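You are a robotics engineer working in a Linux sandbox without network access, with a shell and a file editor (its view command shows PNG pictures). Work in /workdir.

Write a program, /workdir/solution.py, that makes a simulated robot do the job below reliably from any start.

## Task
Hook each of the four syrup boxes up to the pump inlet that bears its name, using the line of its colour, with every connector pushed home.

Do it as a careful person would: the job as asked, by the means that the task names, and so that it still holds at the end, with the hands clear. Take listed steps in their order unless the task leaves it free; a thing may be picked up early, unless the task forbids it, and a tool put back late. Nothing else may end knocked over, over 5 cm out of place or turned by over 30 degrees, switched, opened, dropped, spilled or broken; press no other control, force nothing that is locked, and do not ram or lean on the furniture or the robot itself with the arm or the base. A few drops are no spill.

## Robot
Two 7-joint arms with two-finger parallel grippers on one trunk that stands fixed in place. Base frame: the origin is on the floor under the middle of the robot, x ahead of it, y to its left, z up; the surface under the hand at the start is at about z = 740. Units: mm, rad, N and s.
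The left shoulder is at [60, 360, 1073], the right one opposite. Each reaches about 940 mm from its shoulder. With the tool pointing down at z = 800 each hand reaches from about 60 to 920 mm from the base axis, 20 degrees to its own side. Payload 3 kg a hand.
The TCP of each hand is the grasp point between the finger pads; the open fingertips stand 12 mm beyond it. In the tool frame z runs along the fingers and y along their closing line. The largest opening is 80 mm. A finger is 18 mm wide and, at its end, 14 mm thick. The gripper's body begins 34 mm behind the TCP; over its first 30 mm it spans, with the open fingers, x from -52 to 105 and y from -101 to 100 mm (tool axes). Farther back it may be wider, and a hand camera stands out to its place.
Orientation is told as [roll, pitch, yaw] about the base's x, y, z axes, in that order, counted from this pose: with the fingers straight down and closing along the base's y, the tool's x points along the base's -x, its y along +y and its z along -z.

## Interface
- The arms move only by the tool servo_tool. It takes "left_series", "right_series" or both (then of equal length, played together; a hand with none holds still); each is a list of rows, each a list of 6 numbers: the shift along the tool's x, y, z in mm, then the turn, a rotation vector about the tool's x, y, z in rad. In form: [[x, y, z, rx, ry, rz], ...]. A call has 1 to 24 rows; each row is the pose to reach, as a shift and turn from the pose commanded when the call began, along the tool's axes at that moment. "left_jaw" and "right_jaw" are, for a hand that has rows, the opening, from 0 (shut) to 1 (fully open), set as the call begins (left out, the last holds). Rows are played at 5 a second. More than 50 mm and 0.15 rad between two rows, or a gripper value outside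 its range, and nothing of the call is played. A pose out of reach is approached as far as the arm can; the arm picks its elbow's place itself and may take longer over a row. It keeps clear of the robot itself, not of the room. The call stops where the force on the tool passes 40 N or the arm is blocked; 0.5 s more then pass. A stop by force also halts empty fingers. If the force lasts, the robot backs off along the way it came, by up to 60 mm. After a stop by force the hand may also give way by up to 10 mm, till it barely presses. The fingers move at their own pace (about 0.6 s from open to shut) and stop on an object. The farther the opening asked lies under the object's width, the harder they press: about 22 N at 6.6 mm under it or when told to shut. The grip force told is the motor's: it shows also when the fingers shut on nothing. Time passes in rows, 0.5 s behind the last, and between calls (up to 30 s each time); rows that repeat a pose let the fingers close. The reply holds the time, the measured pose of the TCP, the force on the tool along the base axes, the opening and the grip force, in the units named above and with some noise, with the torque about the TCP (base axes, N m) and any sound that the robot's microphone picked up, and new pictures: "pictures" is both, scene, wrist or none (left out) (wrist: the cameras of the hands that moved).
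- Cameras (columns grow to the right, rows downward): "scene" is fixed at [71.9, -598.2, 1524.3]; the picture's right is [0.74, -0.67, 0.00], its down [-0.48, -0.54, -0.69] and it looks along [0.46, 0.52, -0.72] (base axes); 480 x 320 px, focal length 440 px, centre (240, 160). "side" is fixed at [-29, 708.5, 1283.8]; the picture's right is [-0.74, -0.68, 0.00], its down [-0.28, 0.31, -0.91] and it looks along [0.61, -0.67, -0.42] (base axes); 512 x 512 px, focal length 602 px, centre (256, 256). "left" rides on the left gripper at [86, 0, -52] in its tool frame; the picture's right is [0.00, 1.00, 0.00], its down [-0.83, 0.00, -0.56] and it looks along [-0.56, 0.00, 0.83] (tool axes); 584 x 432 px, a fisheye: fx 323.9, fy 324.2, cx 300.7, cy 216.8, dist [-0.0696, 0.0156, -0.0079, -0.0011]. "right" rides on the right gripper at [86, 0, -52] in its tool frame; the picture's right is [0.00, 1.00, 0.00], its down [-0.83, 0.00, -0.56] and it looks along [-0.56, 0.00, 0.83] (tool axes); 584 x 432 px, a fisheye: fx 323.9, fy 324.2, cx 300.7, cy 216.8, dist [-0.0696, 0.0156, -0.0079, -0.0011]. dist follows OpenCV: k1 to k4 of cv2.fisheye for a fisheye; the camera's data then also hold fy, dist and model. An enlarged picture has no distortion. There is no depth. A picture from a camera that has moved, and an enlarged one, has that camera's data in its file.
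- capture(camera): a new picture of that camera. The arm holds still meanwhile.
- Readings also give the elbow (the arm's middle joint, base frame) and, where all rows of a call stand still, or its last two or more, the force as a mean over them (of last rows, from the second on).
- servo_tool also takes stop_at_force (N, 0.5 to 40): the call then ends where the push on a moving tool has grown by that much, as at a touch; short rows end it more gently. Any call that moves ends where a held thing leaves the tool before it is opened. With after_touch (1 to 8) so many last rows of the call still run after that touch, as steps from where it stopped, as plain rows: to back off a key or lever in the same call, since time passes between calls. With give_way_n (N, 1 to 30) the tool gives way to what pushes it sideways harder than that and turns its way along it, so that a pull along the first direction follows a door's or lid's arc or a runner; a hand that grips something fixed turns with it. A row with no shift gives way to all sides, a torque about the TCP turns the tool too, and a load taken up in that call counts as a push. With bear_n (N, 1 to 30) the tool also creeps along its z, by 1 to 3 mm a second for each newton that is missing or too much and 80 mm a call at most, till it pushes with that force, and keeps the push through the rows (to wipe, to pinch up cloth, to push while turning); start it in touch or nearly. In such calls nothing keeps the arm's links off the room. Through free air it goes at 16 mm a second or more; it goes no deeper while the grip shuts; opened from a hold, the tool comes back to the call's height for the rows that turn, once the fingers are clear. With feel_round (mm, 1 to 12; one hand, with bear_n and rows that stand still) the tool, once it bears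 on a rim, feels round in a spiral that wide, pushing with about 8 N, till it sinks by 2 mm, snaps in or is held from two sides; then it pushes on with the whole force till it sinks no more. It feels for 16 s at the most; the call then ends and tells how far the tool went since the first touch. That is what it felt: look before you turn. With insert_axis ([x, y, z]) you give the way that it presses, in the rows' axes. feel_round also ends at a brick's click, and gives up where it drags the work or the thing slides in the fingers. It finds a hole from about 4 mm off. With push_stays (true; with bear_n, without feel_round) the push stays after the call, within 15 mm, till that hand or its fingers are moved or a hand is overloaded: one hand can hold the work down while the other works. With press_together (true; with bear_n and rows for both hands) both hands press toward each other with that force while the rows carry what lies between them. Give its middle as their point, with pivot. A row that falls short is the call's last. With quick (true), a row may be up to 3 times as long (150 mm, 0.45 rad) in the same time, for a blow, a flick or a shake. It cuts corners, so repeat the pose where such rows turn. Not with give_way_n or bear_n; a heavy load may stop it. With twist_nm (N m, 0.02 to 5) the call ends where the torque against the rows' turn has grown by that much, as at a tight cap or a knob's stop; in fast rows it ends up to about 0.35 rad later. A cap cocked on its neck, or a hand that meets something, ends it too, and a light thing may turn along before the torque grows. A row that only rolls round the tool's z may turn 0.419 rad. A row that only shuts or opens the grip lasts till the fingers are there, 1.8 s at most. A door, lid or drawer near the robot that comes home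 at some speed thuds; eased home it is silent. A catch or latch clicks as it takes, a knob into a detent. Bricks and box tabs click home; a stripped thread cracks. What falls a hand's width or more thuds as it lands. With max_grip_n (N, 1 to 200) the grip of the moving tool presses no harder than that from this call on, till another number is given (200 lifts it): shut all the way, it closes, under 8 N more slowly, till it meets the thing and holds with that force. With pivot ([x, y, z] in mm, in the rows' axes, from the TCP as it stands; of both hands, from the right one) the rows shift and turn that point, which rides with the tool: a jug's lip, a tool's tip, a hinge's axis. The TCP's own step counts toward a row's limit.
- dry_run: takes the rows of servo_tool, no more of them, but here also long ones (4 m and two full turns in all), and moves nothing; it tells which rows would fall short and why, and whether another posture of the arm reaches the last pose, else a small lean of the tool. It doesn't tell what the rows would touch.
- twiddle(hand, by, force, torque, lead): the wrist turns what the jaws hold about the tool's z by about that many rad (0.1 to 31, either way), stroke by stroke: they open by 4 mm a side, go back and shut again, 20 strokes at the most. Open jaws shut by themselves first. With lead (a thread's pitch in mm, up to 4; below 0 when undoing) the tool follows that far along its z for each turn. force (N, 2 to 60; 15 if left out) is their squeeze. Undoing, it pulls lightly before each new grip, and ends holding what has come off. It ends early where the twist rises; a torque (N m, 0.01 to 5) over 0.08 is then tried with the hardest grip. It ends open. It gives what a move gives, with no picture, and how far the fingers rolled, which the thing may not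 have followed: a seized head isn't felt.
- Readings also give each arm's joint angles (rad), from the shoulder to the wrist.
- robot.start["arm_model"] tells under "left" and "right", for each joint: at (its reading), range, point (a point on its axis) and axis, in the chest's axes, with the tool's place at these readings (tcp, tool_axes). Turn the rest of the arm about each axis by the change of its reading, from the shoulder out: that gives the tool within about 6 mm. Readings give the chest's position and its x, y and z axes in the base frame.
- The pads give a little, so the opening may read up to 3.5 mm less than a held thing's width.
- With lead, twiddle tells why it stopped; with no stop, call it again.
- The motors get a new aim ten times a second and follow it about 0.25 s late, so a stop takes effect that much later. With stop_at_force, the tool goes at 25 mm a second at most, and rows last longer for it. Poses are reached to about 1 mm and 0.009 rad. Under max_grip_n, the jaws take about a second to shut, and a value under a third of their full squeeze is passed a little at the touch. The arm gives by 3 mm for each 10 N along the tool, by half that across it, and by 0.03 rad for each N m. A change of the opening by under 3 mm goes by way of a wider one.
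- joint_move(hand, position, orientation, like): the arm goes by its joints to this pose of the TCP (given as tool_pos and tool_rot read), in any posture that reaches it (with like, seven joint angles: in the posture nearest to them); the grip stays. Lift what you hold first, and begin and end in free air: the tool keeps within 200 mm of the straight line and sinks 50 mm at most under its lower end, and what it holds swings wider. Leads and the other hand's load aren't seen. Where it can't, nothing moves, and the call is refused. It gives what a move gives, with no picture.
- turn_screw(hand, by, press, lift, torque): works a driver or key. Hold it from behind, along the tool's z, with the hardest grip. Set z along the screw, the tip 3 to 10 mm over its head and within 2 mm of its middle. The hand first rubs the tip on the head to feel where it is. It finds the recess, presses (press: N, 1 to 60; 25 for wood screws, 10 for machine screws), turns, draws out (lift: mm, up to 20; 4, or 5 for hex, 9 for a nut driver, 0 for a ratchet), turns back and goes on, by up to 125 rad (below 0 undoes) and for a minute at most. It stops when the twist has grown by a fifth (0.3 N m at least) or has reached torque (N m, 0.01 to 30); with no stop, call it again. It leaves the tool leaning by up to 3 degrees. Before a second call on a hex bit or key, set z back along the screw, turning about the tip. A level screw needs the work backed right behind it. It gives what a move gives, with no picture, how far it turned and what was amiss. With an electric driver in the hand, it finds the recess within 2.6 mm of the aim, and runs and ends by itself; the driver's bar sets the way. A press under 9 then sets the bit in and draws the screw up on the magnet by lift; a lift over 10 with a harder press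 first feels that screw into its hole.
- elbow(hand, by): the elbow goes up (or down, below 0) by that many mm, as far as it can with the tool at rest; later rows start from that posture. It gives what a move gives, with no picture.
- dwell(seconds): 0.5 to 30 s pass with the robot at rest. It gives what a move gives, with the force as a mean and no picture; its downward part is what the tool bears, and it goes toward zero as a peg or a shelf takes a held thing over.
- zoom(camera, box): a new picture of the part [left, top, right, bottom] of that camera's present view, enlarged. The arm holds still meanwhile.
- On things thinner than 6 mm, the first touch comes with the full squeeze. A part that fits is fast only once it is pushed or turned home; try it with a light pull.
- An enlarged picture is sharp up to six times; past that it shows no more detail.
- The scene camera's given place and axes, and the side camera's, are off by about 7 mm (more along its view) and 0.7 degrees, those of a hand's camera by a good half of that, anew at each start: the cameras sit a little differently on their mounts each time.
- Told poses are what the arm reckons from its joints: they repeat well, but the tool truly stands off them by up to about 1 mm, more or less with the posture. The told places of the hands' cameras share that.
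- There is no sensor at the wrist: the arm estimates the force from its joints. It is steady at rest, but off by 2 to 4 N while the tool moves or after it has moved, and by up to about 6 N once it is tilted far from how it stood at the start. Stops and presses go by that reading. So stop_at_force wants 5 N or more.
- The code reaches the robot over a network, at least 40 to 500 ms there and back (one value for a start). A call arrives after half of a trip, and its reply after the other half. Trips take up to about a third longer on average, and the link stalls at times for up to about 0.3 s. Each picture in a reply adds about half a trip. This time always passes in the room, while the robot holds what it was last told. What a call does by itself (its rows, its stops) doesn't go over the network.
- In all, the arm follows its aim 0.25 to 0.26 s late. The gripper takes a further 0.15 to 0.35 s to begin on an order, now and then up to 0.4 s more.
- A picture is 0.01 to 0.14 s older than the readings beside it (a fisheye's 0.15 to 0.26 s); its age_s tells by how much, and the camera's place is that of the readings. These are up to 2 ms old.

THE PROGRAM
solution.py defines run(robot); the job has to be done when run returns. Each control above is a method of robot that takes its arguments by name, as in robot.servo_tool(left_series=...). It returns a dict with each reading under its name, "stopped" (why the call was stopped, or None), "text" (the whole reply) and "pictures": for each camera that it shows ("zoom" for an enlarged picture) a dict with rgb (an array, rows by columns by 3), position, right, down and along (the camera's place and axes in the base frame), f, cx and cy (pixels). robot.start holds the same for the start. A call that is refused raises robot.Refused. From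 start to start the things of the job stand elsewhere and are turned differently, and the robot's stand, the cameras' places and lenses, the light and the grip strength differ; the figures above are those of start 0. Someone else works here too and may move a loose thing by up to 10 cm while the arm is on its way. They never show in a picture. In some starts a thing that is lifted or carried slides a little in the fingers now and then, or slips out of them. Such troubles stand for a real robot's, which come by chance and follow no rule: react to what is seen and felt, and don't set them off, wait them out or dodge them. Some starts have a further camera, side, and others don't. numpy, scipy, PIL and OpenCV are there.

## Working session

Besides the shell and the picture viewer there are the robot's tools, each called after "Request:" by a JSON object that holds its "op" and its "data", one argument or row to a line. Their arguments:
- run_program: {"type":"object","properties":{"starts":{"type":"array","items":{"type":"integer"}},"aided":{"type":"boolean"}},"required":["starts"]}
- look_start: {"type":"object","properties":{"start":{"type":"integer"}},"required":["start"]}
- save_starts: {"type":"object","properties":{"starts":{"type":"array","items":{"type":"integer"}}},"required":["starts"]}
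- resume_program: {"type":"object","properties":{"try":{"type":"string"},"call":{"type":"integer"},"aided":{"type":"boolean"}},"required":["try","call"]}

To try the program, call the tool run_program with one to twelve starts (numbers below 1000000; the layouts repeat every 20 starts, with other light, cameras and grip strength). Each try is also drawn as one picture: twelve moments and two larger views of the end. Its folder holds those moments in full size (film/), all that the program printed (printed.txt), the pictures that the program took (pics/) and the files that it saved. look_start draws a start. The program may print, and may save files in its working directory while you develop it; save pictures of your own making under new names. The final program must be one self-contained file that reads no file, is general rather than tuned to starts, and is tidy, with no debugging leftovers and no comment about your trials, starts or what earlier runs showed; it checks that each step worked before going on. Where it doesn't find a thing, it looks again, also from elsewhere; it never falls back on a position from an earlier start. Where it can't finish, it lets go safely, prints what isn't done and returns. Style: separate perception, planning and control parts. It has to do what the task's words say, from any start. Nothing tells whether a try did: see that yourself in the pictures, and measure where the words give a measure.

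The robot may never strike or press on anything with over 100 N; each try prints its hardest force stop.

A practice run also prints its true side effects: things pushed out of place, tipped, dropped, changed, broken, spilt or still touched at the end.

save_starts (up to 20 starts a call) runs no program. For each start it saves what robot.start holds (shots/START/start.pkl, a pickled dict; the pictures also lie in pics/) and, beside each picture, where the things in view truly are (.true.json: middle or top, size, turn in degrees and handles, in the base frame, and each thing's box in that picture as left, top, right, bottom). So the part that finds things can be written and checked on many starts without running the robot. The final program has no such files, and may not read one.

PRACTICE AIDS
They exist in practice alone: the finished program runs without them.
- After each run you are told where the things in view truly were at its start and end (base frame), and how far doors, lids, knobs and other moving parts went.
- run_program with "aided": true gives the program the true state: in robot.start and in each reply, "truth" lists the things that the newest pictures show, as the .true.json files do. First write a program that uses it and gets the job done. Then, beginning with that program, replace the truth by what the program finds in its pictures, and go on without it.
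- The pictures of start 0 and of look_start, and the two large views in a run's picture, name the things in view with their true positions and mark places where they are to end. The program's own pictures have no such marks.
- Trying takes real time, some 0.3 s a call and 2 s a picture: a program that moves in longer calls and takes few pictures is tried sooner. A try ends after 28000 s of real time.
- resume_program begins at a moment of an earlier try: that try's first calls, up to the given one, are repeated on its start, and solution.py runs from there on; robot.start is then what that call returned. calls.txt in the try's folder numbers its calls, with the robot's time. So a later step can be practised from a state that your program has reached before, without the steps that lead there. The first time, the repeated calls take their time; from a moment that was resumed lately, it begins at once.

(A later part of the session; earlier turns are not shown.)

```bash
cd /workdir/dev; sed -n 250,270p p5_plan.py; cat p6_control.py | head -300
```

```text
    distance: float

    def way(self, scene):
        start, end = (scene.ports[self.box].along(depth) @ self.grasp for depth in (-15.0, self.distance))
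        return [at_height(start, CLEAR_Z), start, end, start]


def ends_and_ports(scene):
    """Each loose connector with the port that it goes to; of two, the left one goes to the left port."""
    pairs = []
    for colour in COLOURS:
        ends = sorted((c for c in scene.loose if c.colour == colour), key=lambda c: c.pose.p[1])
        ports = sorted((p for p in PORTS if p.colour == colour and p not in scene.plugged), key=lambda p: scene.ports[p].p[1])
        if len(ends) == 1 and len(ports) == 2:
            ports = [ports[int(ends[0].pose.yaw > 0)]]
        pairs += zip(ends, ports)
    return pairs


Entry = namedtuple("Entry", "cost hand lean roll strain poses")



# ======================================================================================
# Control
# ======================================================================================

MOST_ACTIONS = 55
MOST_GAP = 2.5
ASTRIDE_OPENING = 15.0


class Setback(Exception):
    """A step didn't work; the job looks again and plans anew."""


class Link:
    """The robot, with its latest readings and all that it has heard."""

    def __init__(self, robot):
        self.robot, self.readings, self.sounds = robot, dict(robot.start), []

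    def note(self, reply):
        self.readings.update(reply)
        self.sounds.append(reply.get("heard") or "")
        return reply

    def listen(self):
        """Gives a function that tells whether a sound has been heard from now on."""
        first = len(self.sounds)
        return lambda sound: any(sound in heard for heard in self.sounds[first:])


class Hand:
    """One arm with its gripper and its camera."""

    ELBOW_UP = [0.0, -0.55, 0.0, 2.4, 0.0, 1.35, 0.0]

    def __init__(self, link, name):
        self.link, self.robot, self.name = link, link.robot, name
        self.first_picture, self.first_pose = self.robot.start["pictures"][name], self.pose
        self.mount, self.white = np.zeros(6), None

    def reading(self, what):
        return np.array(self.link.readings[f"{self.name}_{what}"], float)

    @property
    def pose(self):
        return Pose(self.reading("tool_pos"), Rotation.from_euler("xyz", self.reading("tool_rot")).as_matrix() @ TOOL_DOWN)

    @property
    def width(self):
        return float(self.reading("grip_width"))

    def is_at(self, pose, distance, angle):
        off = pose.inverse() @ self.pose
        return np.linalg.norm(off.p) < distance and np.linalg.norm(turn_of(off.R)) < angle

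    def rows_to(self, poses):
        base = self.pose.inverse()
        return [np.r_[step.p, turn_of(step.R)].tolist() for step in (base @ pose for pose in poses)]

    def play(self, rows, opening=None, **options):
        if opening is not None:
            options[f"{self.name}_jaw"] = opening / 80.0
        return self.link.note(self.robot.servo_tool(**{f"{self.name}_series": rows}, **options))

    def reaches(self, path):
        return "fall short" not in self.robot.dry_run(**{f"{self.name}_series": self.rows_to(path)})["text"]

    def follow(self, path, step=40.0, guard=None, opening=None, rest=0):
        """Goes along a path; a touch of `guard` newtons, or not getting there, is a setback."""
        poses = steps_along(self.pose, path, step, 0.11)
        options = {"stop_at_force": guard} if guard else {}
        while poses:
            rows, reached, poses = self.rows_to(poses[:20]), poses[:20][-1], poses[20:]
            reply = self.play(rows + ([] if poses else rows[-1:] * rest), opening, **options)
            if reply["stopped"]:
                raise Setback(f"the {self.name} hand was held up on its way")
            if not self.is_at(reached, 15.0, 0.1):
                raise Setback(f"the {self.name} hand fell short")
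            poses = steps_along(self.pose, poses[:1], 1.2 * step, 0.14) + poses[1:]

    def go_by(self, routes, rest=0):
        """Goes with care by the first of the routes that is in its reach."""
        route = next((route for route in routes if self.reaches(route)), None)
        if route is None:
            raise Setback(f"the {self.name} hand has no way to go")
        self.follow(route, guard=12.0, rest=rest)

    def carry(self, obstacles, goal, shape, heights, rest=0):
        self.go_by(carry_routes(self.name, obstacles, self.pose, goal, shape, heights), rest)

    def settle(self, pose, guard=12.0):
        """Goes to a pose close by and takes out what it is off by."""
        for _ in range(3):
            self.follow([pose], step=8.0, guard=guard)
            if self.is_at(pose, 0.8, 0.01):
                break

    def creep(self, shift, step, limit=None):
        """Moves by a small shift, slowly, till the push grows by `limit`."""
        count = int(np.clip(np.ceil(np.linalg.norm(shift) / step), 1, 24))
        rows = [np.r_[self.pose.R.T @ shift * (k + 1) / count, 0, 0, 0].tolist() for k in range(count)]
        self.play(rows, **({"stop_at_force": limit} if limit else {}))

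    def jerk(self, shift):
        self.play(self.rows_to([self.pose.shifted(shift)] * 2), quick=True)

    def feel_in(self, axis):
        """Presses what it holds along an axis, and feels round for the hole if it meets a rim."""
        self.play([[0.0] * 6] * 3, bear_n=13.0, feel_round=8.0, insert_axis=(self.pose.R.T @ axis).tolist())

    def grip(self, opening):
        self.play([[0.0] * 6] * 3, opening)
        return self.width

    def rise(self, z=CLEAR_Z):
        """Goes up by whatever way the arm can; where a tube holds it back, it gives way to the pull."""
        for attempt in range(4):
            if self.pose.p[2] < z - 15.0:
                pull = self.reading("contact_force") * [1, 1, 0]
                give = 40.0 * unit(pull) if attempt and np.linalg.norm(pull) > 3.5 else 0.0
                with suppress(Setback):
                    self.go_by(ways_up(self.pose.shifted(give), z, SHOULDERS[self.name]))

    def view_of(self, picture):
        return View(picture, self.pose, self.mount, self.white, self.width)

    def look(self):
        return self.view_of(self.robot.capture(camera=self.name)["pictures"][self.name])

    def look_closely(self, point, radius):
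        lens = View(self.first_picture, self.first_pose, self.mount)
        spot = self.first_pose.to_world(self.pose.to_local(point))
        size = np.array(lens.rgb.shape[1::-1])
        half = np.clip(radius / lens.mm_per_pixel(spot), 45.0, 140.0)
        centre = np.clip(lens.project(spot), half, size - half)
        box = [int(edge) for edge in np.r_[centre - half, centre + half]]
        return self.view_of(self.robot.zoom(camera=self.name, box=box)["pictures"]["zoom"])

    def go_looking(self, pose):
        """Goes, open, toward a pose above everything on the table; a picture is of use from wherever it gets to."""
        with suppress(Setback):
            self.follow([pose], guard=12.0 if self.pose.p[2] < CLEAR_Z - 45.0 else None, opening=80.0, rest=3)

    def go_elbow_up(self, pose):
        """Goes to a pose high above the table, in the posture that leaves its joints the most play."""
        if self.is_at(pose, 5.0, 0.03):
            return
        self.rise(CLEAR_Z + 60.0)
        if self.pose.p[2] > CLEAR_Z - 45.0:
            turned = Rotation.from_matrix(pose.R @ TOOL_DOWN).as_euler("xyz")
            with suppress(self.robot.Refused):
                self.link.note(self.robot.joint_move(hand=self.name, position=pose.p.tolist(),
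                                                     orientation=turned.tolist(), like=self.ELBOW_UP))
        self.go_looking(pose)


class Observer:
    """Keeps up with what is where, from the hands' cameras."""

    SURVEY = [((330, 290, 1190), 0, -8), ((300, 400, 1030), -45, 12), ((270, 150, 1000), 0, 22), ((300, 0, 1030), 45, 12)]
    FURTHER = [((330, 480, 1020), 10, 18), ((250, 330, 1010), 0, 22), ((400, 280, 1030), 35, 12), ((380, 20, 1020), 0, 15)]
    LOOKOUTS = [(-275, 300, 1190), (-130, 200, 1190), (-200, 430, 1190), (-40, 320, 1170)]

    def __init__(self, hands):
        self.hands = hands
        self.ports, self.plugged, self.propped, self.area = {}, {}, [], None
        self.corrections, self.doubted = [], []

    def tour(self, hand, stops):
        views = []
        for place, yaw, lean in stops:
            side = SIDE[hand.name]
            hand.go_looking(camera_at(np.multiply(place, [1, side, 1]), side * np.radians(yaw), np.radians(lean)))
            view = hand.look()
            if hand.white is None:
                table = view.project(grid_of(np.arange(350.0, 470, 5), np.arange(-250.0, 250, 5) + view.camera.p[1], TABLE_Z))
                hand.white = view.white = np.median(view.sample(table).reshape(-1, 3), 0)
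            views.append(view)
        self.stand_by(hand)
        return views, [sighting for view in views for sighting in sight_ports(view)]

    @staticmethod
    def stand_by(hand):
        hand.go_elbow_up(camera_at([400.0, 380.0 * SIDE[hand.name], 1190.0], 0.0, 0.0))

    def survey(self):
        """Finds the ports, and from them how each camera sits on its hand."""
        sightings = []
        for hand in self.hands:
            self.stand_by(hand)
        for hand in self.hands:
            hand.mount = np.zeros(6)
            views, seen = self.tour(hand, self.SURVEY)
            hand.mount = fit_mount(views, seen)
            sightings += [remounted(sighting, hand.mount) for sighting in seen]
        for stop, hand in product(self.FURTHER, self.hands):
            if min(len(agreeing(sightings, port)) for port in PORTS) < 2:
                sightings += self.tour(hand, [stop])[1]
        groups = {port: agreeing(sightings, port) for port in PORTS}
        self.ports.update({port: median_pose([s.pose for s in group]) for port, group in groups.items() if group})
        self.propped = propped_boxes(groups)

    @property
    def pump(self):
        return blocks_of(self.ports)[-1].face.p

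    def park(self, hand, lookout=LOOKOUTS[0]):
        place = np.multiply(lookout, [1, SIDE[hand.name], 1]) + self.pump * [1, 1, 0]
        hand.go_elbow_up(camera_at(place, 0.0, np.radians(-8.0)))

    def nearest_hand(self, point):
        return self.hands[int(point[1] < self.pump[1])]

    def check_boxes(self, views):
        """Finds anew each box whose ring is no longer where it was."""
        for port in (port for port in PORTS if port.kind == "box"):
            hand = self.nearest_hand(self.ports[port].p)
            ring = fit_ring(views[hand], self.ports[port])
            if not (ring and ring.support > 0.4 and apart(ring.pose, self.ports[port]) < 5.0):
                self.find_box(hand, port)
                self.park(hand)

    def find_box(self, hand, port):
        old = self.ports[port]
        for swing in np.radians([0.0, 25.0, -25.0]):
            yaw = 0.5 * old.yaw + swing
            hand.go_looking(camera_at(at_height(old, 1020.0).p - 280.0 * heading(yaw), yaw, np.radians(14.0)))
            view = hand.look()
            rings = [fit_ring(view, old)] + find_rings(view, old.p)
            rings = [ring for ring in rings if ring and ring.support > 0.5 and ring.port(hand.white) == port]
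            if rings:
                found = max(rings, key=lambda ring: ring.support).pose
                self.ports[port] = old if port in self.plugged and apart(found, old) < 3.0 else found
                break

    def refine(self, hand, port):
        """Takes a port's place from close by; where the held tube hides too much of its ring, only checks it."""
        face = self.ports[port]
        view = hand.look_closely(face.p, 45.0)
        ring = fit_ring(view, face, yaw_sigma=0.005)
        if ring and apart(ring.pose, face) < 10.0:
            self.ports[port] = ring.pose.along(np.clip(ring.pose.to_local(face.p)[0], -3.0, 3.0) / 2)
        elif not shows_ring(view, face, port.colour):
            raise Setback("the port is not where it was")

    def corrected(self, guess):
        """What closer looks have made of a connector that seems to lie so."""
        for seemed, found in self.corrections:
            if seemed.colour == guess.colour and apart(seemed.pose, guess.pose) < 6.0:
                guess = found
        return guess

    def forget(self, connector):
        self.corrections = [(seemed, found) for seemed, found in self.corrections
                            if seemed.colour != connector.colour or apart(seemed.pose, connector.pose) > 40.0]

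    def loose_ends(self, colour, tops):
        """The connectors of a colour that aren't plugged in: the best of what looks like one."""
        seats = [seat(self.ports[port]) for port in self.plugged if port.colour == colour]
        found = []
        for hand, top in tops.items():
            for score, guess in top.connectors(colour):
                seated = any(np.linalg.norm(top.view.at_height(pose.p, LYING_Z) - guess.pose.p) < 22.0 for pose in seats)
                if (guess.pose.p[1] - self.pump[1]) * SIDE[hand.name] > -10.0 and not seated:
                    known = self.corrected(guess)
                    doubts = sum(c.colour == colour and apart(c.pose, known.pose) < 12.0 for c in self.doubted)
                    found.append((score + 0.5 * (known is not guess) - 0.5 * doubts, known))
        ends = []
        for score, guess in sorted(found, key=lambda entry: -entry[0]):
            if score > LEAST_SCORE and len(ends) < 2 - len(seats) and all(apart(end.pose, guess.pose) > 20.0 for end in ends):
                ends.append(guess)
        return ends

    def tube(self, colour, tops):
        seats = [seat(self.ports[port]) for port in self.plugged if port.colour == colour]
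        parts = []
        for hand, top in tops.items():
            points = top.tube_points(colour)
            parts.append(tube_heights(top.view, points[(points[:, 1] - self.pump[1]) * SIDE[hand.name] > -10.0], seats))
        return np.vstack(parts)

    def scene(self, lookout):
        """What lies where now; each hand looks at its own half of the table."""
        for hand in self.hands:
            self.park(hand, lookout)
        views = {hand: hand.look() for hand in self.hands}
        self.check_boxes(views)
        xs, outward = self.pump[0] + np.arange(-TABLE_BEFORE_PUMP, 100.0), np.arange(-70.0, TABLE_BESIDE_PUMP)
        tops = {hand: TopView(view, xs, np.sort(self.pump[1] + SIDE[hand.name] * outward), blocks_of(self.ports))
                for hand, view in views.items()}
        loose = [end for colour in COLOURS for end in self.loose_ends(colour, tops)]
        if self.area is None:
            places = np.array([c.pose.p[:2] for c in loose] + [pose.p[:2] for pose in self.ports.values()])
            self.area = np.array([places.min(0) - [0.0, 60.0], places.max(0) + [0.0, 60.0]])
        tubes = {colour: self.tube(colour, tops) for colour in COLOURS}
        return Scene(dict(self.ports), set(self.plugged), self.propped, loose, tubes, self.area)

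    def confirm(self, hand, connector, grasp):
```

```bash
cd /workdir/dev; sed -n 300,580p p6_control.py
```

```text
    def confirm(self, hand, connector, grasp):
        """Looks at a connector from right above; gives the picture and the connector as that shows it."""
        hand.go_looking(overhead_pose(hand.name, connector.pose, grasp))
        view = hand.look_closely(connector.pose.p, 75.0)
        found = find_again(view, connector, blocks_of(self.ports))
        if not found:
            self.forget(connector)
            self.doubted.append(connector)
            raise Setback(f"the {connector.colour} connector is not where it was")
        self.corrections.append((connector, found))
        if apart(found.pose, connector.pose) > 8.0 or abs(wrap(found.pose.yaw - connector.pose.yaw)) > 0.3:
            raise Setback(f"the {connector.colour} connector lies otherwise than it seemed to")
        return view, found

    def gap(self, hand, port):
        """How far a port's connector is seen to stand out from its seat, or None where the port is empty."""
        face, roll = self.ports[port], self.plugged[port].roll
        there = False
        for aside in (0.0, 70.0):
            place = at_height(face.along(-25.0), 1110.0).shifted(aside * np.sign(self.pump[1] - face.p[1]) * face.R[:, 1]).p
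            hand.go_elbow_up(camera_at(place, 0.5 * face.yaw, np.radians(-8.0)))
            view = hand.look_closely(seat(face).p, 50.0)
            gap = gap_to_seat(view, port, face, roll)
            if gap is not None:
                return gap
            there |= shows_colour(view, seat(face), port.colour)
        return 0.0 if there else None


class Job:
    """Looks, picks the best action that a hand can reach, does it, and so on till all is plugged."""

    def __init__(self, robot):
        self.link = Link(robot)
        self.hands = [Hand(self.link, name) for name in HANDS]
        self.observer, self.planner = Observer(self.hands), Planner()
        self.skills = {Plug: self.plug, Shift: self.shift, Tug: self.shift, Drag: self.drag, Nudge: self.nudge}
        self.pressed = Counter()

    def run(self):
        self.observer.survey()
        if len(self.observer.ports) == len(PORTS):
            self.work()
        for hand in self.hands:
            self.observer.stand_by(hand)
        for port in PORTS:
            if port not in self.observer.plugged:
                print(f"Not done: the {SYRUPS[port.colour]} line is not in its {port.kind} port.")

    def work(self):
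        """Acts till nothing is left to do; looks over the plugs then, and whenever one is heard to come out."""
        for _ in range(MOST_ACTIONS):
            heard = self.link.listen()
            acted = len(self.observer.plugged) < len(PORTS) and self.act()
            if (heard("pop") or not acted) and self.all_seated() and not acted:
                return

    def act(self):
        """Does one action; looks from further places if it finds none. False if there is none at all."""
        for lookout in Observer.LOOKOUTS:
            scene = self.observer.scene(lookout)
            hand, action = self.choose(scene)
            if action:
                try:
                    self.skills[type(action)](hand, scene, action)
                    self.planner.note(action, worked=True)
                except Setback as setback:
                    print(f"Trying again: {setback}.")
                    self.planner.note(action, worked=False)
                hand.rise()
                self.observer.park(hand)
                if isinstance(action, Tug):
                    self.observer.survey()
                return True
        return False

    def choose(self, scene):
        for action in self.planner.actions(scene):
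            hand, path = self.hands[HANDS.index(action.hand)], action.way(scene)
            self.make_room(hand, path)
            if hand.reaches(path + [at_height(path[-1], CLEAR_Z - 70.0)]):
                return hand, action
        return None, None

    def make_room(self, hand, path):
        """Takes the other hand out to its side if the path comes near it."""
        other = next(other for other in self.hands if other is not hand)
        side = SIDE[other.name]
        if min(side * (other.pose.p[1] - pose.p[1]) for pose in path) < 300.0:
            other.go_elbow_up(camera_at([330.0, 620.0 * side, 1190.0], 0.0, 0.0))

    def hover(self, hand, scene, action, opening):
        """Brings the hand over a connector and finds exactly how that lies."""
        above, rough = self.observer.confirm(hand, action.connector, action.grasp)
        pick = rough.pose @ action.grasp
        if solids(scene, action.connector).clearance([pick], hand_shape(opening))[0] < 0.0:
            raise Setback(f"the hand has no room at the {rough.colour} connector")
        if not hand.reaches([at_height(pick, CLEAR_Z), pick]):
            raise Setback(f"the {hand.name} hand can't get down to the {rough.colour} connector")
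        hand.follow([at_height(pick, CLEAR_Z)])
        hand.follow([pick.shifted(80.0 * UP)], guard=15.0, rest=3)
        self.observer.forget(rough)
        return exact_pose(above, hand.look_closely(rough.pose.p, 42.0), rough.pose)

    @staticmethod
    def lay_down(hand, obstacles, goal, shape):
        """Carries what the hand holds to a pose on the table, or failing that lowers it where it is."""
        heights = goal.p[2] + np.array([32.0, 55.0, 80.0])
        heights = np.unique(np.maximum(heights, min(hand.pose.p[2], heights[-1])))
        try:
            hand.carry(obstacles, goal.shifted(10.0 * UP), shape, heights)
        finally:
            if hand.width > 3.0:
                hand.creep((goal.p[2] + 0.5 - hand.pose.p[2]) * UP, 1.5, 7.0)

    def shift(self, hand, scene, action):
        lying = self.hover(hand, scene, action, PINCH_OPENING)
        pick = tilted_pose(lying.p, lying.yaw, np.clip(lying.pitch, -0.2, 0.2)) @ action.grasp
        obstacles, shape = solids(scene, action.connector), hand_shape(32.0, action.grasp)
        hand.follow([pick.shifted(20.0 * UP)], guard=12.0, opening=PINCH_OPENING)
        hand.settle(pick.shifted(9.0 * UP))
        hand.creep(-9.0 * UP, 1.5, 7.0)
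        try:
            if not 27.0 < hand.grip(0.0) < 39.0:
                raise Setback(f"the fingers missed the {action.connector.colour} connector")
            if isinstance(action, Tug):
                with suppress(Setback):
                    hand.carry(obstacles, action.stroke[0], shape, action.stroke[0].p[2:])
                    hand.jerk(action.stroke[1].p - action.stroke[0].p)
            self.lay_down(hand, obstacles, action.goal, shape)
        finally:
            hand.grip(PINCH_OPENING)

    def drag(self, hand, scene, action):
        self.observer.forget(self.observer.confirm(hand, action.connector, action.grasp)[1])
        _, above, pick = action.way_down()
        hand.follow([above], opening=TUBE_OPENING)
        hand.follow([pick.shifted(30.0 * UP)], guard=15.0)
        hand.settle(pick.shifted(12.0 * UP))
        hand.creep(-12.0 * UP, 1.5, 7.0)
        try:
            if not 2.0 < hand.grip(0.0) < 10.0:
                raise Setback(f"the fingers missed the {action.connector.colour} tube")
            self.lay_down(hand, solids(scene), action.goal, hand_shape(8.0))
        finally:
            hand.grip(TUBE_OPENING)

    def nudge(self, hand, scene, action):
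        above, start, end, _ = action.way(scene)
        hand.follow([above], opening=0.0)
        hand.follow([start], guard=12.0)
        hand.creep(end.p - start.p + 4.0 * unit(end.p - start.p), 2.0, 30.0)
        hand.follow([start])

    def plug(self, hand, scene, action):
        grasp = self.take_by_collar(hand, scene, action)
        try:
            self.carry_to_port(hand, scene, action, grasp)
            self.push_home(hand, action.port, action.roll, grasp)
            self.observer.plugged[action.port] = action
        except Setback:
            if hand.width > 3.0:
                goals = resting_places(scene, action.connector, action.port, {}, 15.0)[0] or [action.connector.pose]
                with suppress(Setback):
                    self.lay_down(hand, solids(scene, action.connector), goals[0] @ grasp, hand_shape(12.0, grasp))
            raise
        finally:
            self.release_collar(hand, grasp)

    def take_by_collar(self, hand, scene, action):
        """Shuts the fingers on the collar, up against the body; gives the tool's pose in the connector's frame."""
        lying = as_taken(self.hover(hand, scene, action, COLLAR_OPENING), lean_of(action.grasp))
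        behind = above_table(lying.along(-5.0) @ action.grasp, hand_shape(COLLAR_OPENING))
        hand.follow([behind.shifted(30.0 * UP)], guard=12.0, opening=COLLAR_OPENING)
        hand.settle(behind.shifted(22.0 * UP))
        with suppress(Setback):
            hand.settle(behind, guard=8.0)
        if not hand.is_at(behind, 5.0, 0.05):
            raise Setback(f"the fingers can't get down to the {action.connector.colour} connector's collar")
        hand.grip(ASTRIDE_OPENING)
        hand.creep(8.0 * heading(lying.yaw), 1.5, 8.0)
        if not 7.5 < hand.grip(0.0) < 11.5:
            self.release_collar(hand, action.grasp)
            raise Setback(f"the fingers missed the {action.connector.colour} connector's collar")
        return Pose(np.r_[action.grasp.p[:2], lying.to_local(hand.pose.p)[2]], action.grasp.R)

    @staticmethod
    def release_collar(hand, grasp):
        hand.grip(COLLAR_OPENING)
        held = hand.pose @ grasp.inverse()
        with suppress(Setback):
            hand.follow([held.along(-3.0) @ grasp, held.along(-5.0).shifted(30.0 * held.R[:, 2]) @ grasp], step=8.0, guard=15.0)

    def carry_to_port(self, hand, scene, action, grasp):
        """Brings the connector before its port, and takes the port's place from close by."""
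        face = scene.ports[action.port]
        view_from = viewing_pose(seat(face, action.roll), grasp)
        obstacles, shape = solids(scene, action.connector), hand_shape(12.0, grasp)
        hand.carry(obstacles, view_from, shape, view_from.p[2:], rest=3)
        if hand.width < 7.5:
            raise Setback(f"the {action.connector.colour} connector slipped")
        self.observer.refine(hand, action.port)

    def push_home(self, hand, port, roll, grasp):
        """Feels the spigot into the port and pushes till it clicks; draws it out again if it doesn't."""
        seated, heard = seat(self.observer.ports[port], roll), self.link.listen()
        axis = seated.R[:, 0]

        def missing():
            return ((seated @ grasp).p - hand.pose.p) @ axis

        hand.follow([seated.along(-SPIGOT_LENGTH - 12.0) @ grasp], guard=12.0)
        hand.settle(seated.along(-SPIGOT_LENGTH - 5.0) @ grasp)
        hand.feel_in(axis)
        for limit in (14.0, 18.0):
            if not heard("snap") and missing() < SPIGOT_LENGTH - 2.0:
                hand.creep((max(missing(), 0.0) + 3.5) * axis, 0.6, limit)
        if heard("snap") or missing() < SPIGOT_LENGTH / 2:
            self.press(hand, port, roll, grasp, 13.0 if heard("snap") else 22.0)
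        if not heard("snap"):
            hand.grip(0.0)
            hand.creep((missing() - SPIGOT_LENGTH - 12.0) * axis, 2.0)
            raise Setback("the connector didn't click home")

    def press(self, hand, port, roll, grasp, force):
        """Presses a connector flush, with the fingers loosely astride its collar; notes how deep the port's face is."""
        face = self.observer.ports[port]
        home = seat(face, roll) @ grasp
        missing = (home.p - hand.pose.p) @ face.R[:, 0]
        hand.grip(ASTRIDE_OPENING)
        with suppress(Setback):
            hand.follow([home.shifted(-(missing + 1.5) * face.R[:, 0])], step=2.0, guard=8.0)
        hand.creep((max(missing, 0.0) + 7.0) * face.R[:, 0], 0.6, force)
        self.observer.ports[port] = face.along((hand.pose.p - home.p) @ face.R[:, 0])

    def all_seated(self):
        """Looks at each plugged port from above; False if one was empty or had to be pressed home again."""
        seated = True
        for hand in self.hands:
            self.observer.park(hand)
        for hand in self.hands:
            ports = [port for port in self.observer.plugged if self.observer.nearest_hand(self.observer.ports[port].p) is hand]
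            for port in sorted(ports, key=lambda port: self.observer.ports[port].p[1]):
                self.make_room(hand, [self.observer.ports[port]])
                seated &= self.check_seated(hand, port)
            self.observer.park(hand)
        return seated

    def check_seated(self, hand, port):
        gap = self.observer.gap(hand, port)
        if gap is None:
            print(f"Trying again: the {port.colour} connector has come out of its {port.kind} port.")
            del self.observer.plugged[port]
            return False
        if gap > MOST_GAP and self.pressed[port] < 2:
            self.pressed[port] += 1
            self.press_again(hand, self.observer.plugged[port], gap)
            return False
        return True

    def press_again(self, hand, plug, gap):
        seated = seat(self.observer.ports[plug.port], plug.roll)
        behind = seated.along(-gap - 5.0) @ plug.grasp
        above = behind.shifted(30.0 * seated.R[:, 2])
        with suppress(Setback):
            hand.go_by([at_height(above, z), above] for z in (CLEAR_Z, CLEAR_Z - 35.0))
            hand.grip(COLLAR_OPENING)
            hand.settle(behind, guard=8.0)
            self.press(hand, plug.port, plug.roll, plug.grasp, 16.0)
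            self.release_collar(hand, plug.grasp)
        hand.rise()


def run(robot):
    Job(robot).run()
```

```bash
cd /workdir/dev; cat p2_view.py p3_rings.py
```

```text
# ======================================================================================
# Perception
# ======================================================================================

class View:
    """A picture of a hand camera, with the camera's mounting error taken out."""

    def __init__(self, picture, tool, mount=np.zeros(6), white=None, opening=80.0):
        self.picture, self.tool, self.white, self.opening = picture, tool, white, opening
        self.rgb = np.asarray(picture["rgb"], np.float32)
        self.focal = np.array([picture["f"], picture.get("fy", picture["f"])], float)
        self.centre = np.array([picture["cx"], picture["cy"]], float) - 0.5
        self.dist = np.asarray(picture["dist"], float) if picture.get("model") == "fisheye" else None
        told = np.array([picture["right"], picture["down"], picture["along"]], float).T
        u, _, vt = np.linalg.svd(told)
        self.told = Pose(np.asarray(picture["position"], float), u @ vt)
        self.camera = self.mounted(mount)

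    def mounted(self, mount):
        return Pose(self.told.p + self.tool.R @ mount[:3], turn(self.tool.R @ mount[3:]) @ self.told.R)

    @cached_property
    def smoothed(self):
        return cv2.GaussianBlur(self.rgb, (0, 0), 1.2)

    def project(self, points):
        local = self.camera.to_local(points)
        if self.dist is None:
            return self.centre + self.focal * local[..., :2] / np.maximum(local[..., 2:], 1e-3)
        off_axis = np.hypot(local[..., 0], local[..., 1]) + 1e-9
        angle = np.minimum(np.arctan2(off_axis, local[..., 2]), 1.45)
        bent = angle * np.polyval(np.r_[self.dist[::-1], 1.0], angle * angle)
        return self.centre + self.focal * local[..., :2] * (bent / off_axis)[..., None]

    def shows(self, pixels, border=2):
        height, width = self.rgb.shape[:2]
        u, v = pixels[..., 0], pixels[..., 1]
        inside = (u >= border) & (u < width - border) & (v >= border) & (v < height - border)
        if self.dist is not None:
            inside &= np.linalg.norm((pixels - self.centre) / self.focal, axis=-1) < 0.95
        return inside

    def sample(self, pixels, image=None):
        image = self.rgb if image is None else image
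        flat = np.asarray(pixels, np.float32).reshape(-1, 2)
        count = len(flat)
        flat = np.pad(flat, ((0, -count % 1024), (0, 0))).reshape(-1, 1024, 2)
        values = cv2.remap(image, flat, None, cv2.INTER_LINEAR, borderMode=cv2.BORDER_REPLICATE)
        return values.reshape((-1,) + image.shape[2:])[:count].reshape(pixels.shape[:-1] + image.shape[2:])

    def mm_per_pixel(self, point):
        return float(np.linalg.norm(point - self.camera.p) / self.focal[0])

    def at_height(self, points, z):
        """The points at height z on the lines of sight through the given points."""
        rays = points - self.camera.p
        return self.camera.p + rays * ((z - self.camera.p[2]) / rays[..., 2])[..., None]

    def past_hand(self, points):
        """False for the points that the camera's own hand hides."""
        eye = self.tool.to_local(self.camera.p)
        ray = self.tool.to_local(points) - eye
        ahead = np.maximum(-ray[..., 0], 1e-6)
        z = eye[2] + ray[..., 2] * (eye[0] - 10.0) / ahead
        y = np.abs(eye[1] + ray[..., 1] * eye[0] / ahead) - self.opening / 2
        return (z > 14.0) | ((z > -28.0) & ((y < -6.0) | (y > 28.0 - 0.5 * z)))


def log_colour(rgb):
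    return np.log(np.asarray(rgb, np.float32) + 6.0)


def chroma(rgb, white):
    """Colours without their brightness, taken against the colour of the table."""
    tint = log_colour(rgb) - log_colour(white)
    return tint - tint.mean(-1, keepdims=True)


def hue_purity_depth(rgb, white):
    """Hue in degrees, purity and depth of colours, taken against the colour of the table."""
    tint = log_colour(rgb) - log_colour(white)
    depth = -tint.min(-1)
    hue = np.degrees(np.arctan2(tint[..., 1] - tint[..., 2], tint[..., 0] - tint[..., 1]))
    return hue, np.ptp(tint, axis=-1) / np.maximum(depth, 0.15), depth


def step_along(profiles, offsets):
    """Place and height of the steepest rise of each profile."""
    slope = np.diff(profiles, axis=1)
    middles = (offsets[1:] + offsets[:-1]) / 2
    width = max(2, len(middles) // 6)
    summed = cv2.GaussianBlur(slope.astype(np.float32), (0, 1), width / 2, borderType=cv2.BORDER_CONSTANT)
    place = np.argmax(summed, axis=1).astype(float)
    index = np.arange(len(middles))
    for _ in range(3):
        weight = np.maximum(slope, 0) * np.clip(1.5 * width + 1 - np.abs(index - place[:, None]), 0, 1)
        place = (weight @ index + 1e-6 * place) / (weight.sum(1) + 1e-6)
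    return np.interp(place, index, middles), weight.sum(1)


# ---- Ports ---------------------------------------------------------------------------

@dataclass
class Ring:
    """The coloured ring round a port; the pose's x points into the port."""
    pose: Pose
    rgb: np.ndarray
    backing: np.ndarray
    support: float
    hollow: bool

    def port(self, white):
        """The port that has such a ring: boxes are of brown card, the pump is grey."""
        hue, purity, _ = hue_purity_depth(self.rgb, white)
        if purity < 0.2:
            return None
        colour = "green" if hue > 100 else "red" if hue < 30 else "orange" if purity > 0.63 else "brown"
        tint = log_colour(self.backing) - log_colour(white)
        return Port("box" if tint[0] - tint[2] > 0.35 else "pump", colour)


def circle(radius, angles):
    return np.stack(np.broadcast_arrays(0.0, radius * np.cos(angles), radius * np.sin(angles)), -1)


def ring_candidates(view, xs, ys, most=14):
    """Places at port height where the picture shows an even ring on an even, unlike backing."""
    grid = grid_of(xs, ys, PORT_Z)[:, :, 0]
    pixels = view.project(grid)
    usable = view.shows(pixels, 8) & view.past_hand(grid) & (grid[..., 0] > view.camera.p[0] + 60)
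    if not usable.any():
        return []
    image = cv2.GaussianBlur(log_colour(view.rgb), (0, 0), 0.7)
    points, pixels = grid[usable], pixels[usable]
    upward = view.project(points + UP) - pixels
    angles = np.arange(10) * np.pi / 5
    pattern = np.r_[circle(14.5, angles), circle(24.5, angles), circle(7.0, angles[::2]), circle(0.0, angles[:1])]
    best, best_yaw = np.zeros(usable.shape, np.float32), np.zeros(usable.shape)
    for yaw in np.radians([-30, -15, 0, 15, 30]):
        across = view.project(points + heading(yaw + np.pi / 2)) - pixels
        spots = pixels[:, None] + pattern[None, :, 1:2] * across[:, None] + pattern[None, :, 2:3] * upward[:, None]
        values = view.sample(spots, image)
        ring, backing, middle = values[:, :10], values[:, 10:20], values[:, 20:]
        contrast = np.linalg.norm(ring.mean(1) - backing.mean(1), axis=-1)
        hollow = np.linalg.norm(middle - ring.mean(1, keepdims=True), axis=-1).mean(1)
        spread = np.sqrt(ring.var(1).sum(-1)) + np.sqrt(backing.var(1).sum(-1))
        score = np.zeros(usable.shape, np.float32)
        score[usable] = np.minimum(contrast, 2.0 * hollow) / (spread + 0.06)
        best_yaw[score > best] = yaw
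        best = np.maximum(best, score)
    peaks = np.argwhere((best == cv2.dilate(best, np.ones((11, 11)))) & (best > 0.7))
    peaks = sorted(map(tuple, peaks), key=lambda at: -best[at])[:most]
    return [level_pose(grid[at], best_yaw[at]) for at in peaks]


def ring_edges(view, pose, reach):
    """Points of the ring's outer edge near where `pose` has it, and the ring's two colours."""
    angles = np.arange(48) * np.pi / 24
    offsets = np.linspace(-reach, reach, 25)
    points = pose.to_world(circle(RING_OUTER + offsets[None, :], angles[:, None]))
    pixels = view.project(points)
    seen = view.shows(pixels).all(1) & view.past_hand(points[:, 12])
    if seen.sum() < 16:
        return None
    inner = view.sample(view.project(pose.to_world(circle(14.5, angles[seen]))))
    outer = view.sample(view.project(pose.to_world(circle(25.0, angles[seen]))))
    backing = np.median(outer, 0)
    odd = np.linalg.norm(outer - backing, axis=1)
    rgb = np.median(inner[odd <= np.percentile(odd, 65)], 0)
    change = backing - rgb
    size = change @ change + 1e-6
    values = view.sample(pixels[seen]) - rgb
    profiles = values @ change / size
    place, height = step_along(profiles, offsets)
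    foreign = np.linalg.norm(values - np.clip(profiles, -0.3, 1.3)[..., None] * change, axis=-1).max(1)
    good = (height > 0.45) & (height < 1.8) & (foreign < 0.45 * np.sqrt(size) + 6)
    return pose.to_world(circle(RING_OUTER + place[good], angles[seen][good])), rgb, backing


def fit_ring(view, guess, height_sigma=0.3, yaw_sigma=0.5, reach=5.0):
    """The ring near `guess`, fitted to its outer edge, or None where there is none."""
    eye = view.camera.p
    pixel = view.mm_per_pixel(guess.p)
    noise = 0.1 + 0.3 * pixel
    start = np.r_[guess.p, guess.yaw, 0.0]
    sigma = np.array([30.0, 30.0, height_sigma, yaw_sigma, 0.03 + 0.3 * pixel])
    x = start.copy()
    for width in (reach, max(3.0, 3 * pixel), max(1.5, 2.5 * pixel)):
        found = ring_edges(view, level_pose(x[:3], x[3]), width)
        if found is None or len(found[0]) < 14:
            return None
        rays = found[0] - eye

        def misfit(x):
            normal = heading(x[3])
            hits = eye + rays * ((x[:3] - eye) @ normal / (rays @ normal))[:, None]
            return np.r_[(np.linalg.norm(hits - x[:3], axis=1) - RING_OUTER - x[4]) / noise, (x - start) / sigma]

        x = least_squares(misfit, x, loss="soft_l1", x_scale=[1, 1, 1, 0.05, 1], max_nfev=20).x
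    support = np.sum(np.abs(misfit(x)[:len(rays)]) < 2.0) / 48
    pose = level_pose(x[:3], x[3])
    middle = view.sample(view.project(pose.to_world(circle(np.array([[3.0], [7.2]]), np.arange(12) * np.pi / 6))))
    hollow = np.median(np.linalg.norm(middle - found[1], axis=-1), axis=1).max()
    contrast = np.linalg.norm(found[2] - found[1])
    if support < 0.3 or contrast < 8 or abs(wrap(x[3])) > 1.2:
        return None
    return Ring(pose, found[1], found[2], support, hollow > 0.3 * contrast)


def find_rings(view, near=None, radius=130.0):
    """All rings in the picture, or those within `radius` of a point."""
    if near is None:
        xs, ys = np.arange(340.0, 860.0, 3.0), np.arange(-660.0, 660.0, 3.0)
    else:
        xs, ys = (np.arange(c - radius, c + radius, 3.0) for c in near[:2])
    rings = []
    for guess in ring_candidates(view, xs, ys):
        ring = fit_ring(view, guess)
        if ring and ring.hollow and ring.support > 0.65:
            if all(np.linalg.norm(ring.pose.p - other.pose.p) > 25 for other in rings):
                rings.append(ring)
    return rings


Sighting = namedtuple("Sighting", "view port pose")


def sight_ports(view, near=None):
    named = [(ring.port(view.white), ring.pose) for ring in find_rings(view, near)]
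    return [Sighting(view, port, pose) for port, pose in named if port]


def agreeing(sightings, port, within=20.0):
    """The largest group of sightings that have the port in one place; the latest such group."""
    seen = [s for s in reversed(sightings) if s.port == port]
    groups = [[s for s in seen if np.linalg.norm(s.pose.p - one.pose.p) < within] for one in seen]
    return max(groups, key=len, default=[])


def between_fingers(views):
    """The point midway between the open fingers' dark pads, in the frame of the camera that took the pictures."""
    view, brightest = views[0], np.max([view.rgb.mean(-1) for view in views], 0)
    step, heights = 0.2, np.arange(-20.0, 45.0, 0.5)
    outward = grid_of(-9.0, np.arange(22.0, 58.0, step), heights)[0]
    greys = np.array([view.sample(view.project(view.tool.to_world(outward * [1, side, 1])), brightest) for side in (-1, 1)])
    shade = np.maximum.accumulate(np.clip((np.percentile(greys, 3) + 45.0 - greys) / 25.0, 0, 1), axis=1)
    edges, on_pads = step * (1 - shade).sum(1), shade[:, -1].min(0) > 0.95
    middle = [-9.0, np.median((edges[1] - edges[0])[on_pads]) / 2, np.median(heights[on_pads])]
    return view.camera.to_local(view.tool.to_world(middle))


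def fit_mount(views, sightings):
    """The shift and turn of a camera on its hand with which it sees each port in one place, and the fingers alike."""
    groups = [group for group in (agreeing(sightings, port) for port in PORTS) if len(group) > 1]
    middle = between_fingers(views)

    def misfit(x):
        places = x[6:].reshape(-1, 3)
        aside = views[0].tool.to_local(views[0].mounted(x[:6]).to_world(middle))[1:2]
        parts = [x[:3] / 4.0, x[3:6] / 0.008, (places[:, 2] - PORT_Z) / 0.5, np.tile(aside / 0.15, 8)]
        for group, place in zip(groups, places):
            for view, _, pose in group:
                local = view.mounted(x[:6]).to_local(place)
                parts.append((local - unit(view.camera.to_local(pose.p)) * np.linalg.norm(local)) / 0.2)
        return np.concatenate(parts)

    start = np.r_[np.zeros(6), np.ravel([group[0].pose.p for group in groups])]
    scale = np.r_[np.ones(3), np.full(3, 0.003), np.ones(3 * len(groups))]
    return least_squares(misfit, start, loss="soft_l1", x_scale=scale).x[:6]


def remounted(sighting, mount):
    old = sighting.view
    view = View(old.picture, old.tool, mount, old.white)
    place = view.at_height(view.camera.to_world(old.camera.to_local(sighting.pose.p)), PORT_Z)
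    return Sighting(view, sighting.port, Pose(place, sighting.pose.R))


def median_pose(poses):
    return level_pose(np.median([pose.p for pose in poses], 0), np.median([pose.yaw for pose in poses]))


def crossing_point(sightings):
    """The point that is nearest to all the lines of sight."""
    eyes = np.array([s.view.camera.p for s in sightings])
    rays = unit(np.array([s.pose.p for s in sightings]) - eyes)
    across = np.eye(3) - rays[:, :, None] * rays[:, None, :]
    return np.linalg.solve(across.sum(0), np.einsum("nij,nj->i", across, eyes))


def propped_boxes(groups):
    """The boxes whose ports are higher than the pump's: they stand on a tube."""
    heights = {port: crossing_point(group)[2] for port, group in groups.items() if len(group) > 1}
    level = np.median(list(heights.values()))
    return [port for port, height in heights.items() if port.kind == "box" and height > level + 2.3]


Block = namedtuple("Block", "name face width depth height")


def blocks_of(ports):
    """The boxes and the pump, from the poses of their ports."""
    blocks = [Block(port, pose, BOX_WIDTH, BOX_DEPTH, BOX_HEIGHT) for port, pose in ports.items() if port.kind == "box"]
    inlets = [pose for port, pose in ports.items() if port.kind == "pump"]
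    middle = level_pose(np.mean([pose.p for pose in inlets], 0), np.median([pose.yaw for pose in inlets]))
    return blocks + [Block("pump", middle, PUMP_WIDTH, PUMP_DEPTH, PUMP_HEIGHT)]


def corners_of(block, margin=0.0):
    half, foot = block.width / 2 + margin, TABLE_Z - block.face.p[2]
    local = product((-margin, block.depth + margin), (-half, half), (foot, foot + block.height + margin))
    return block.face.to_world(list(local))
```

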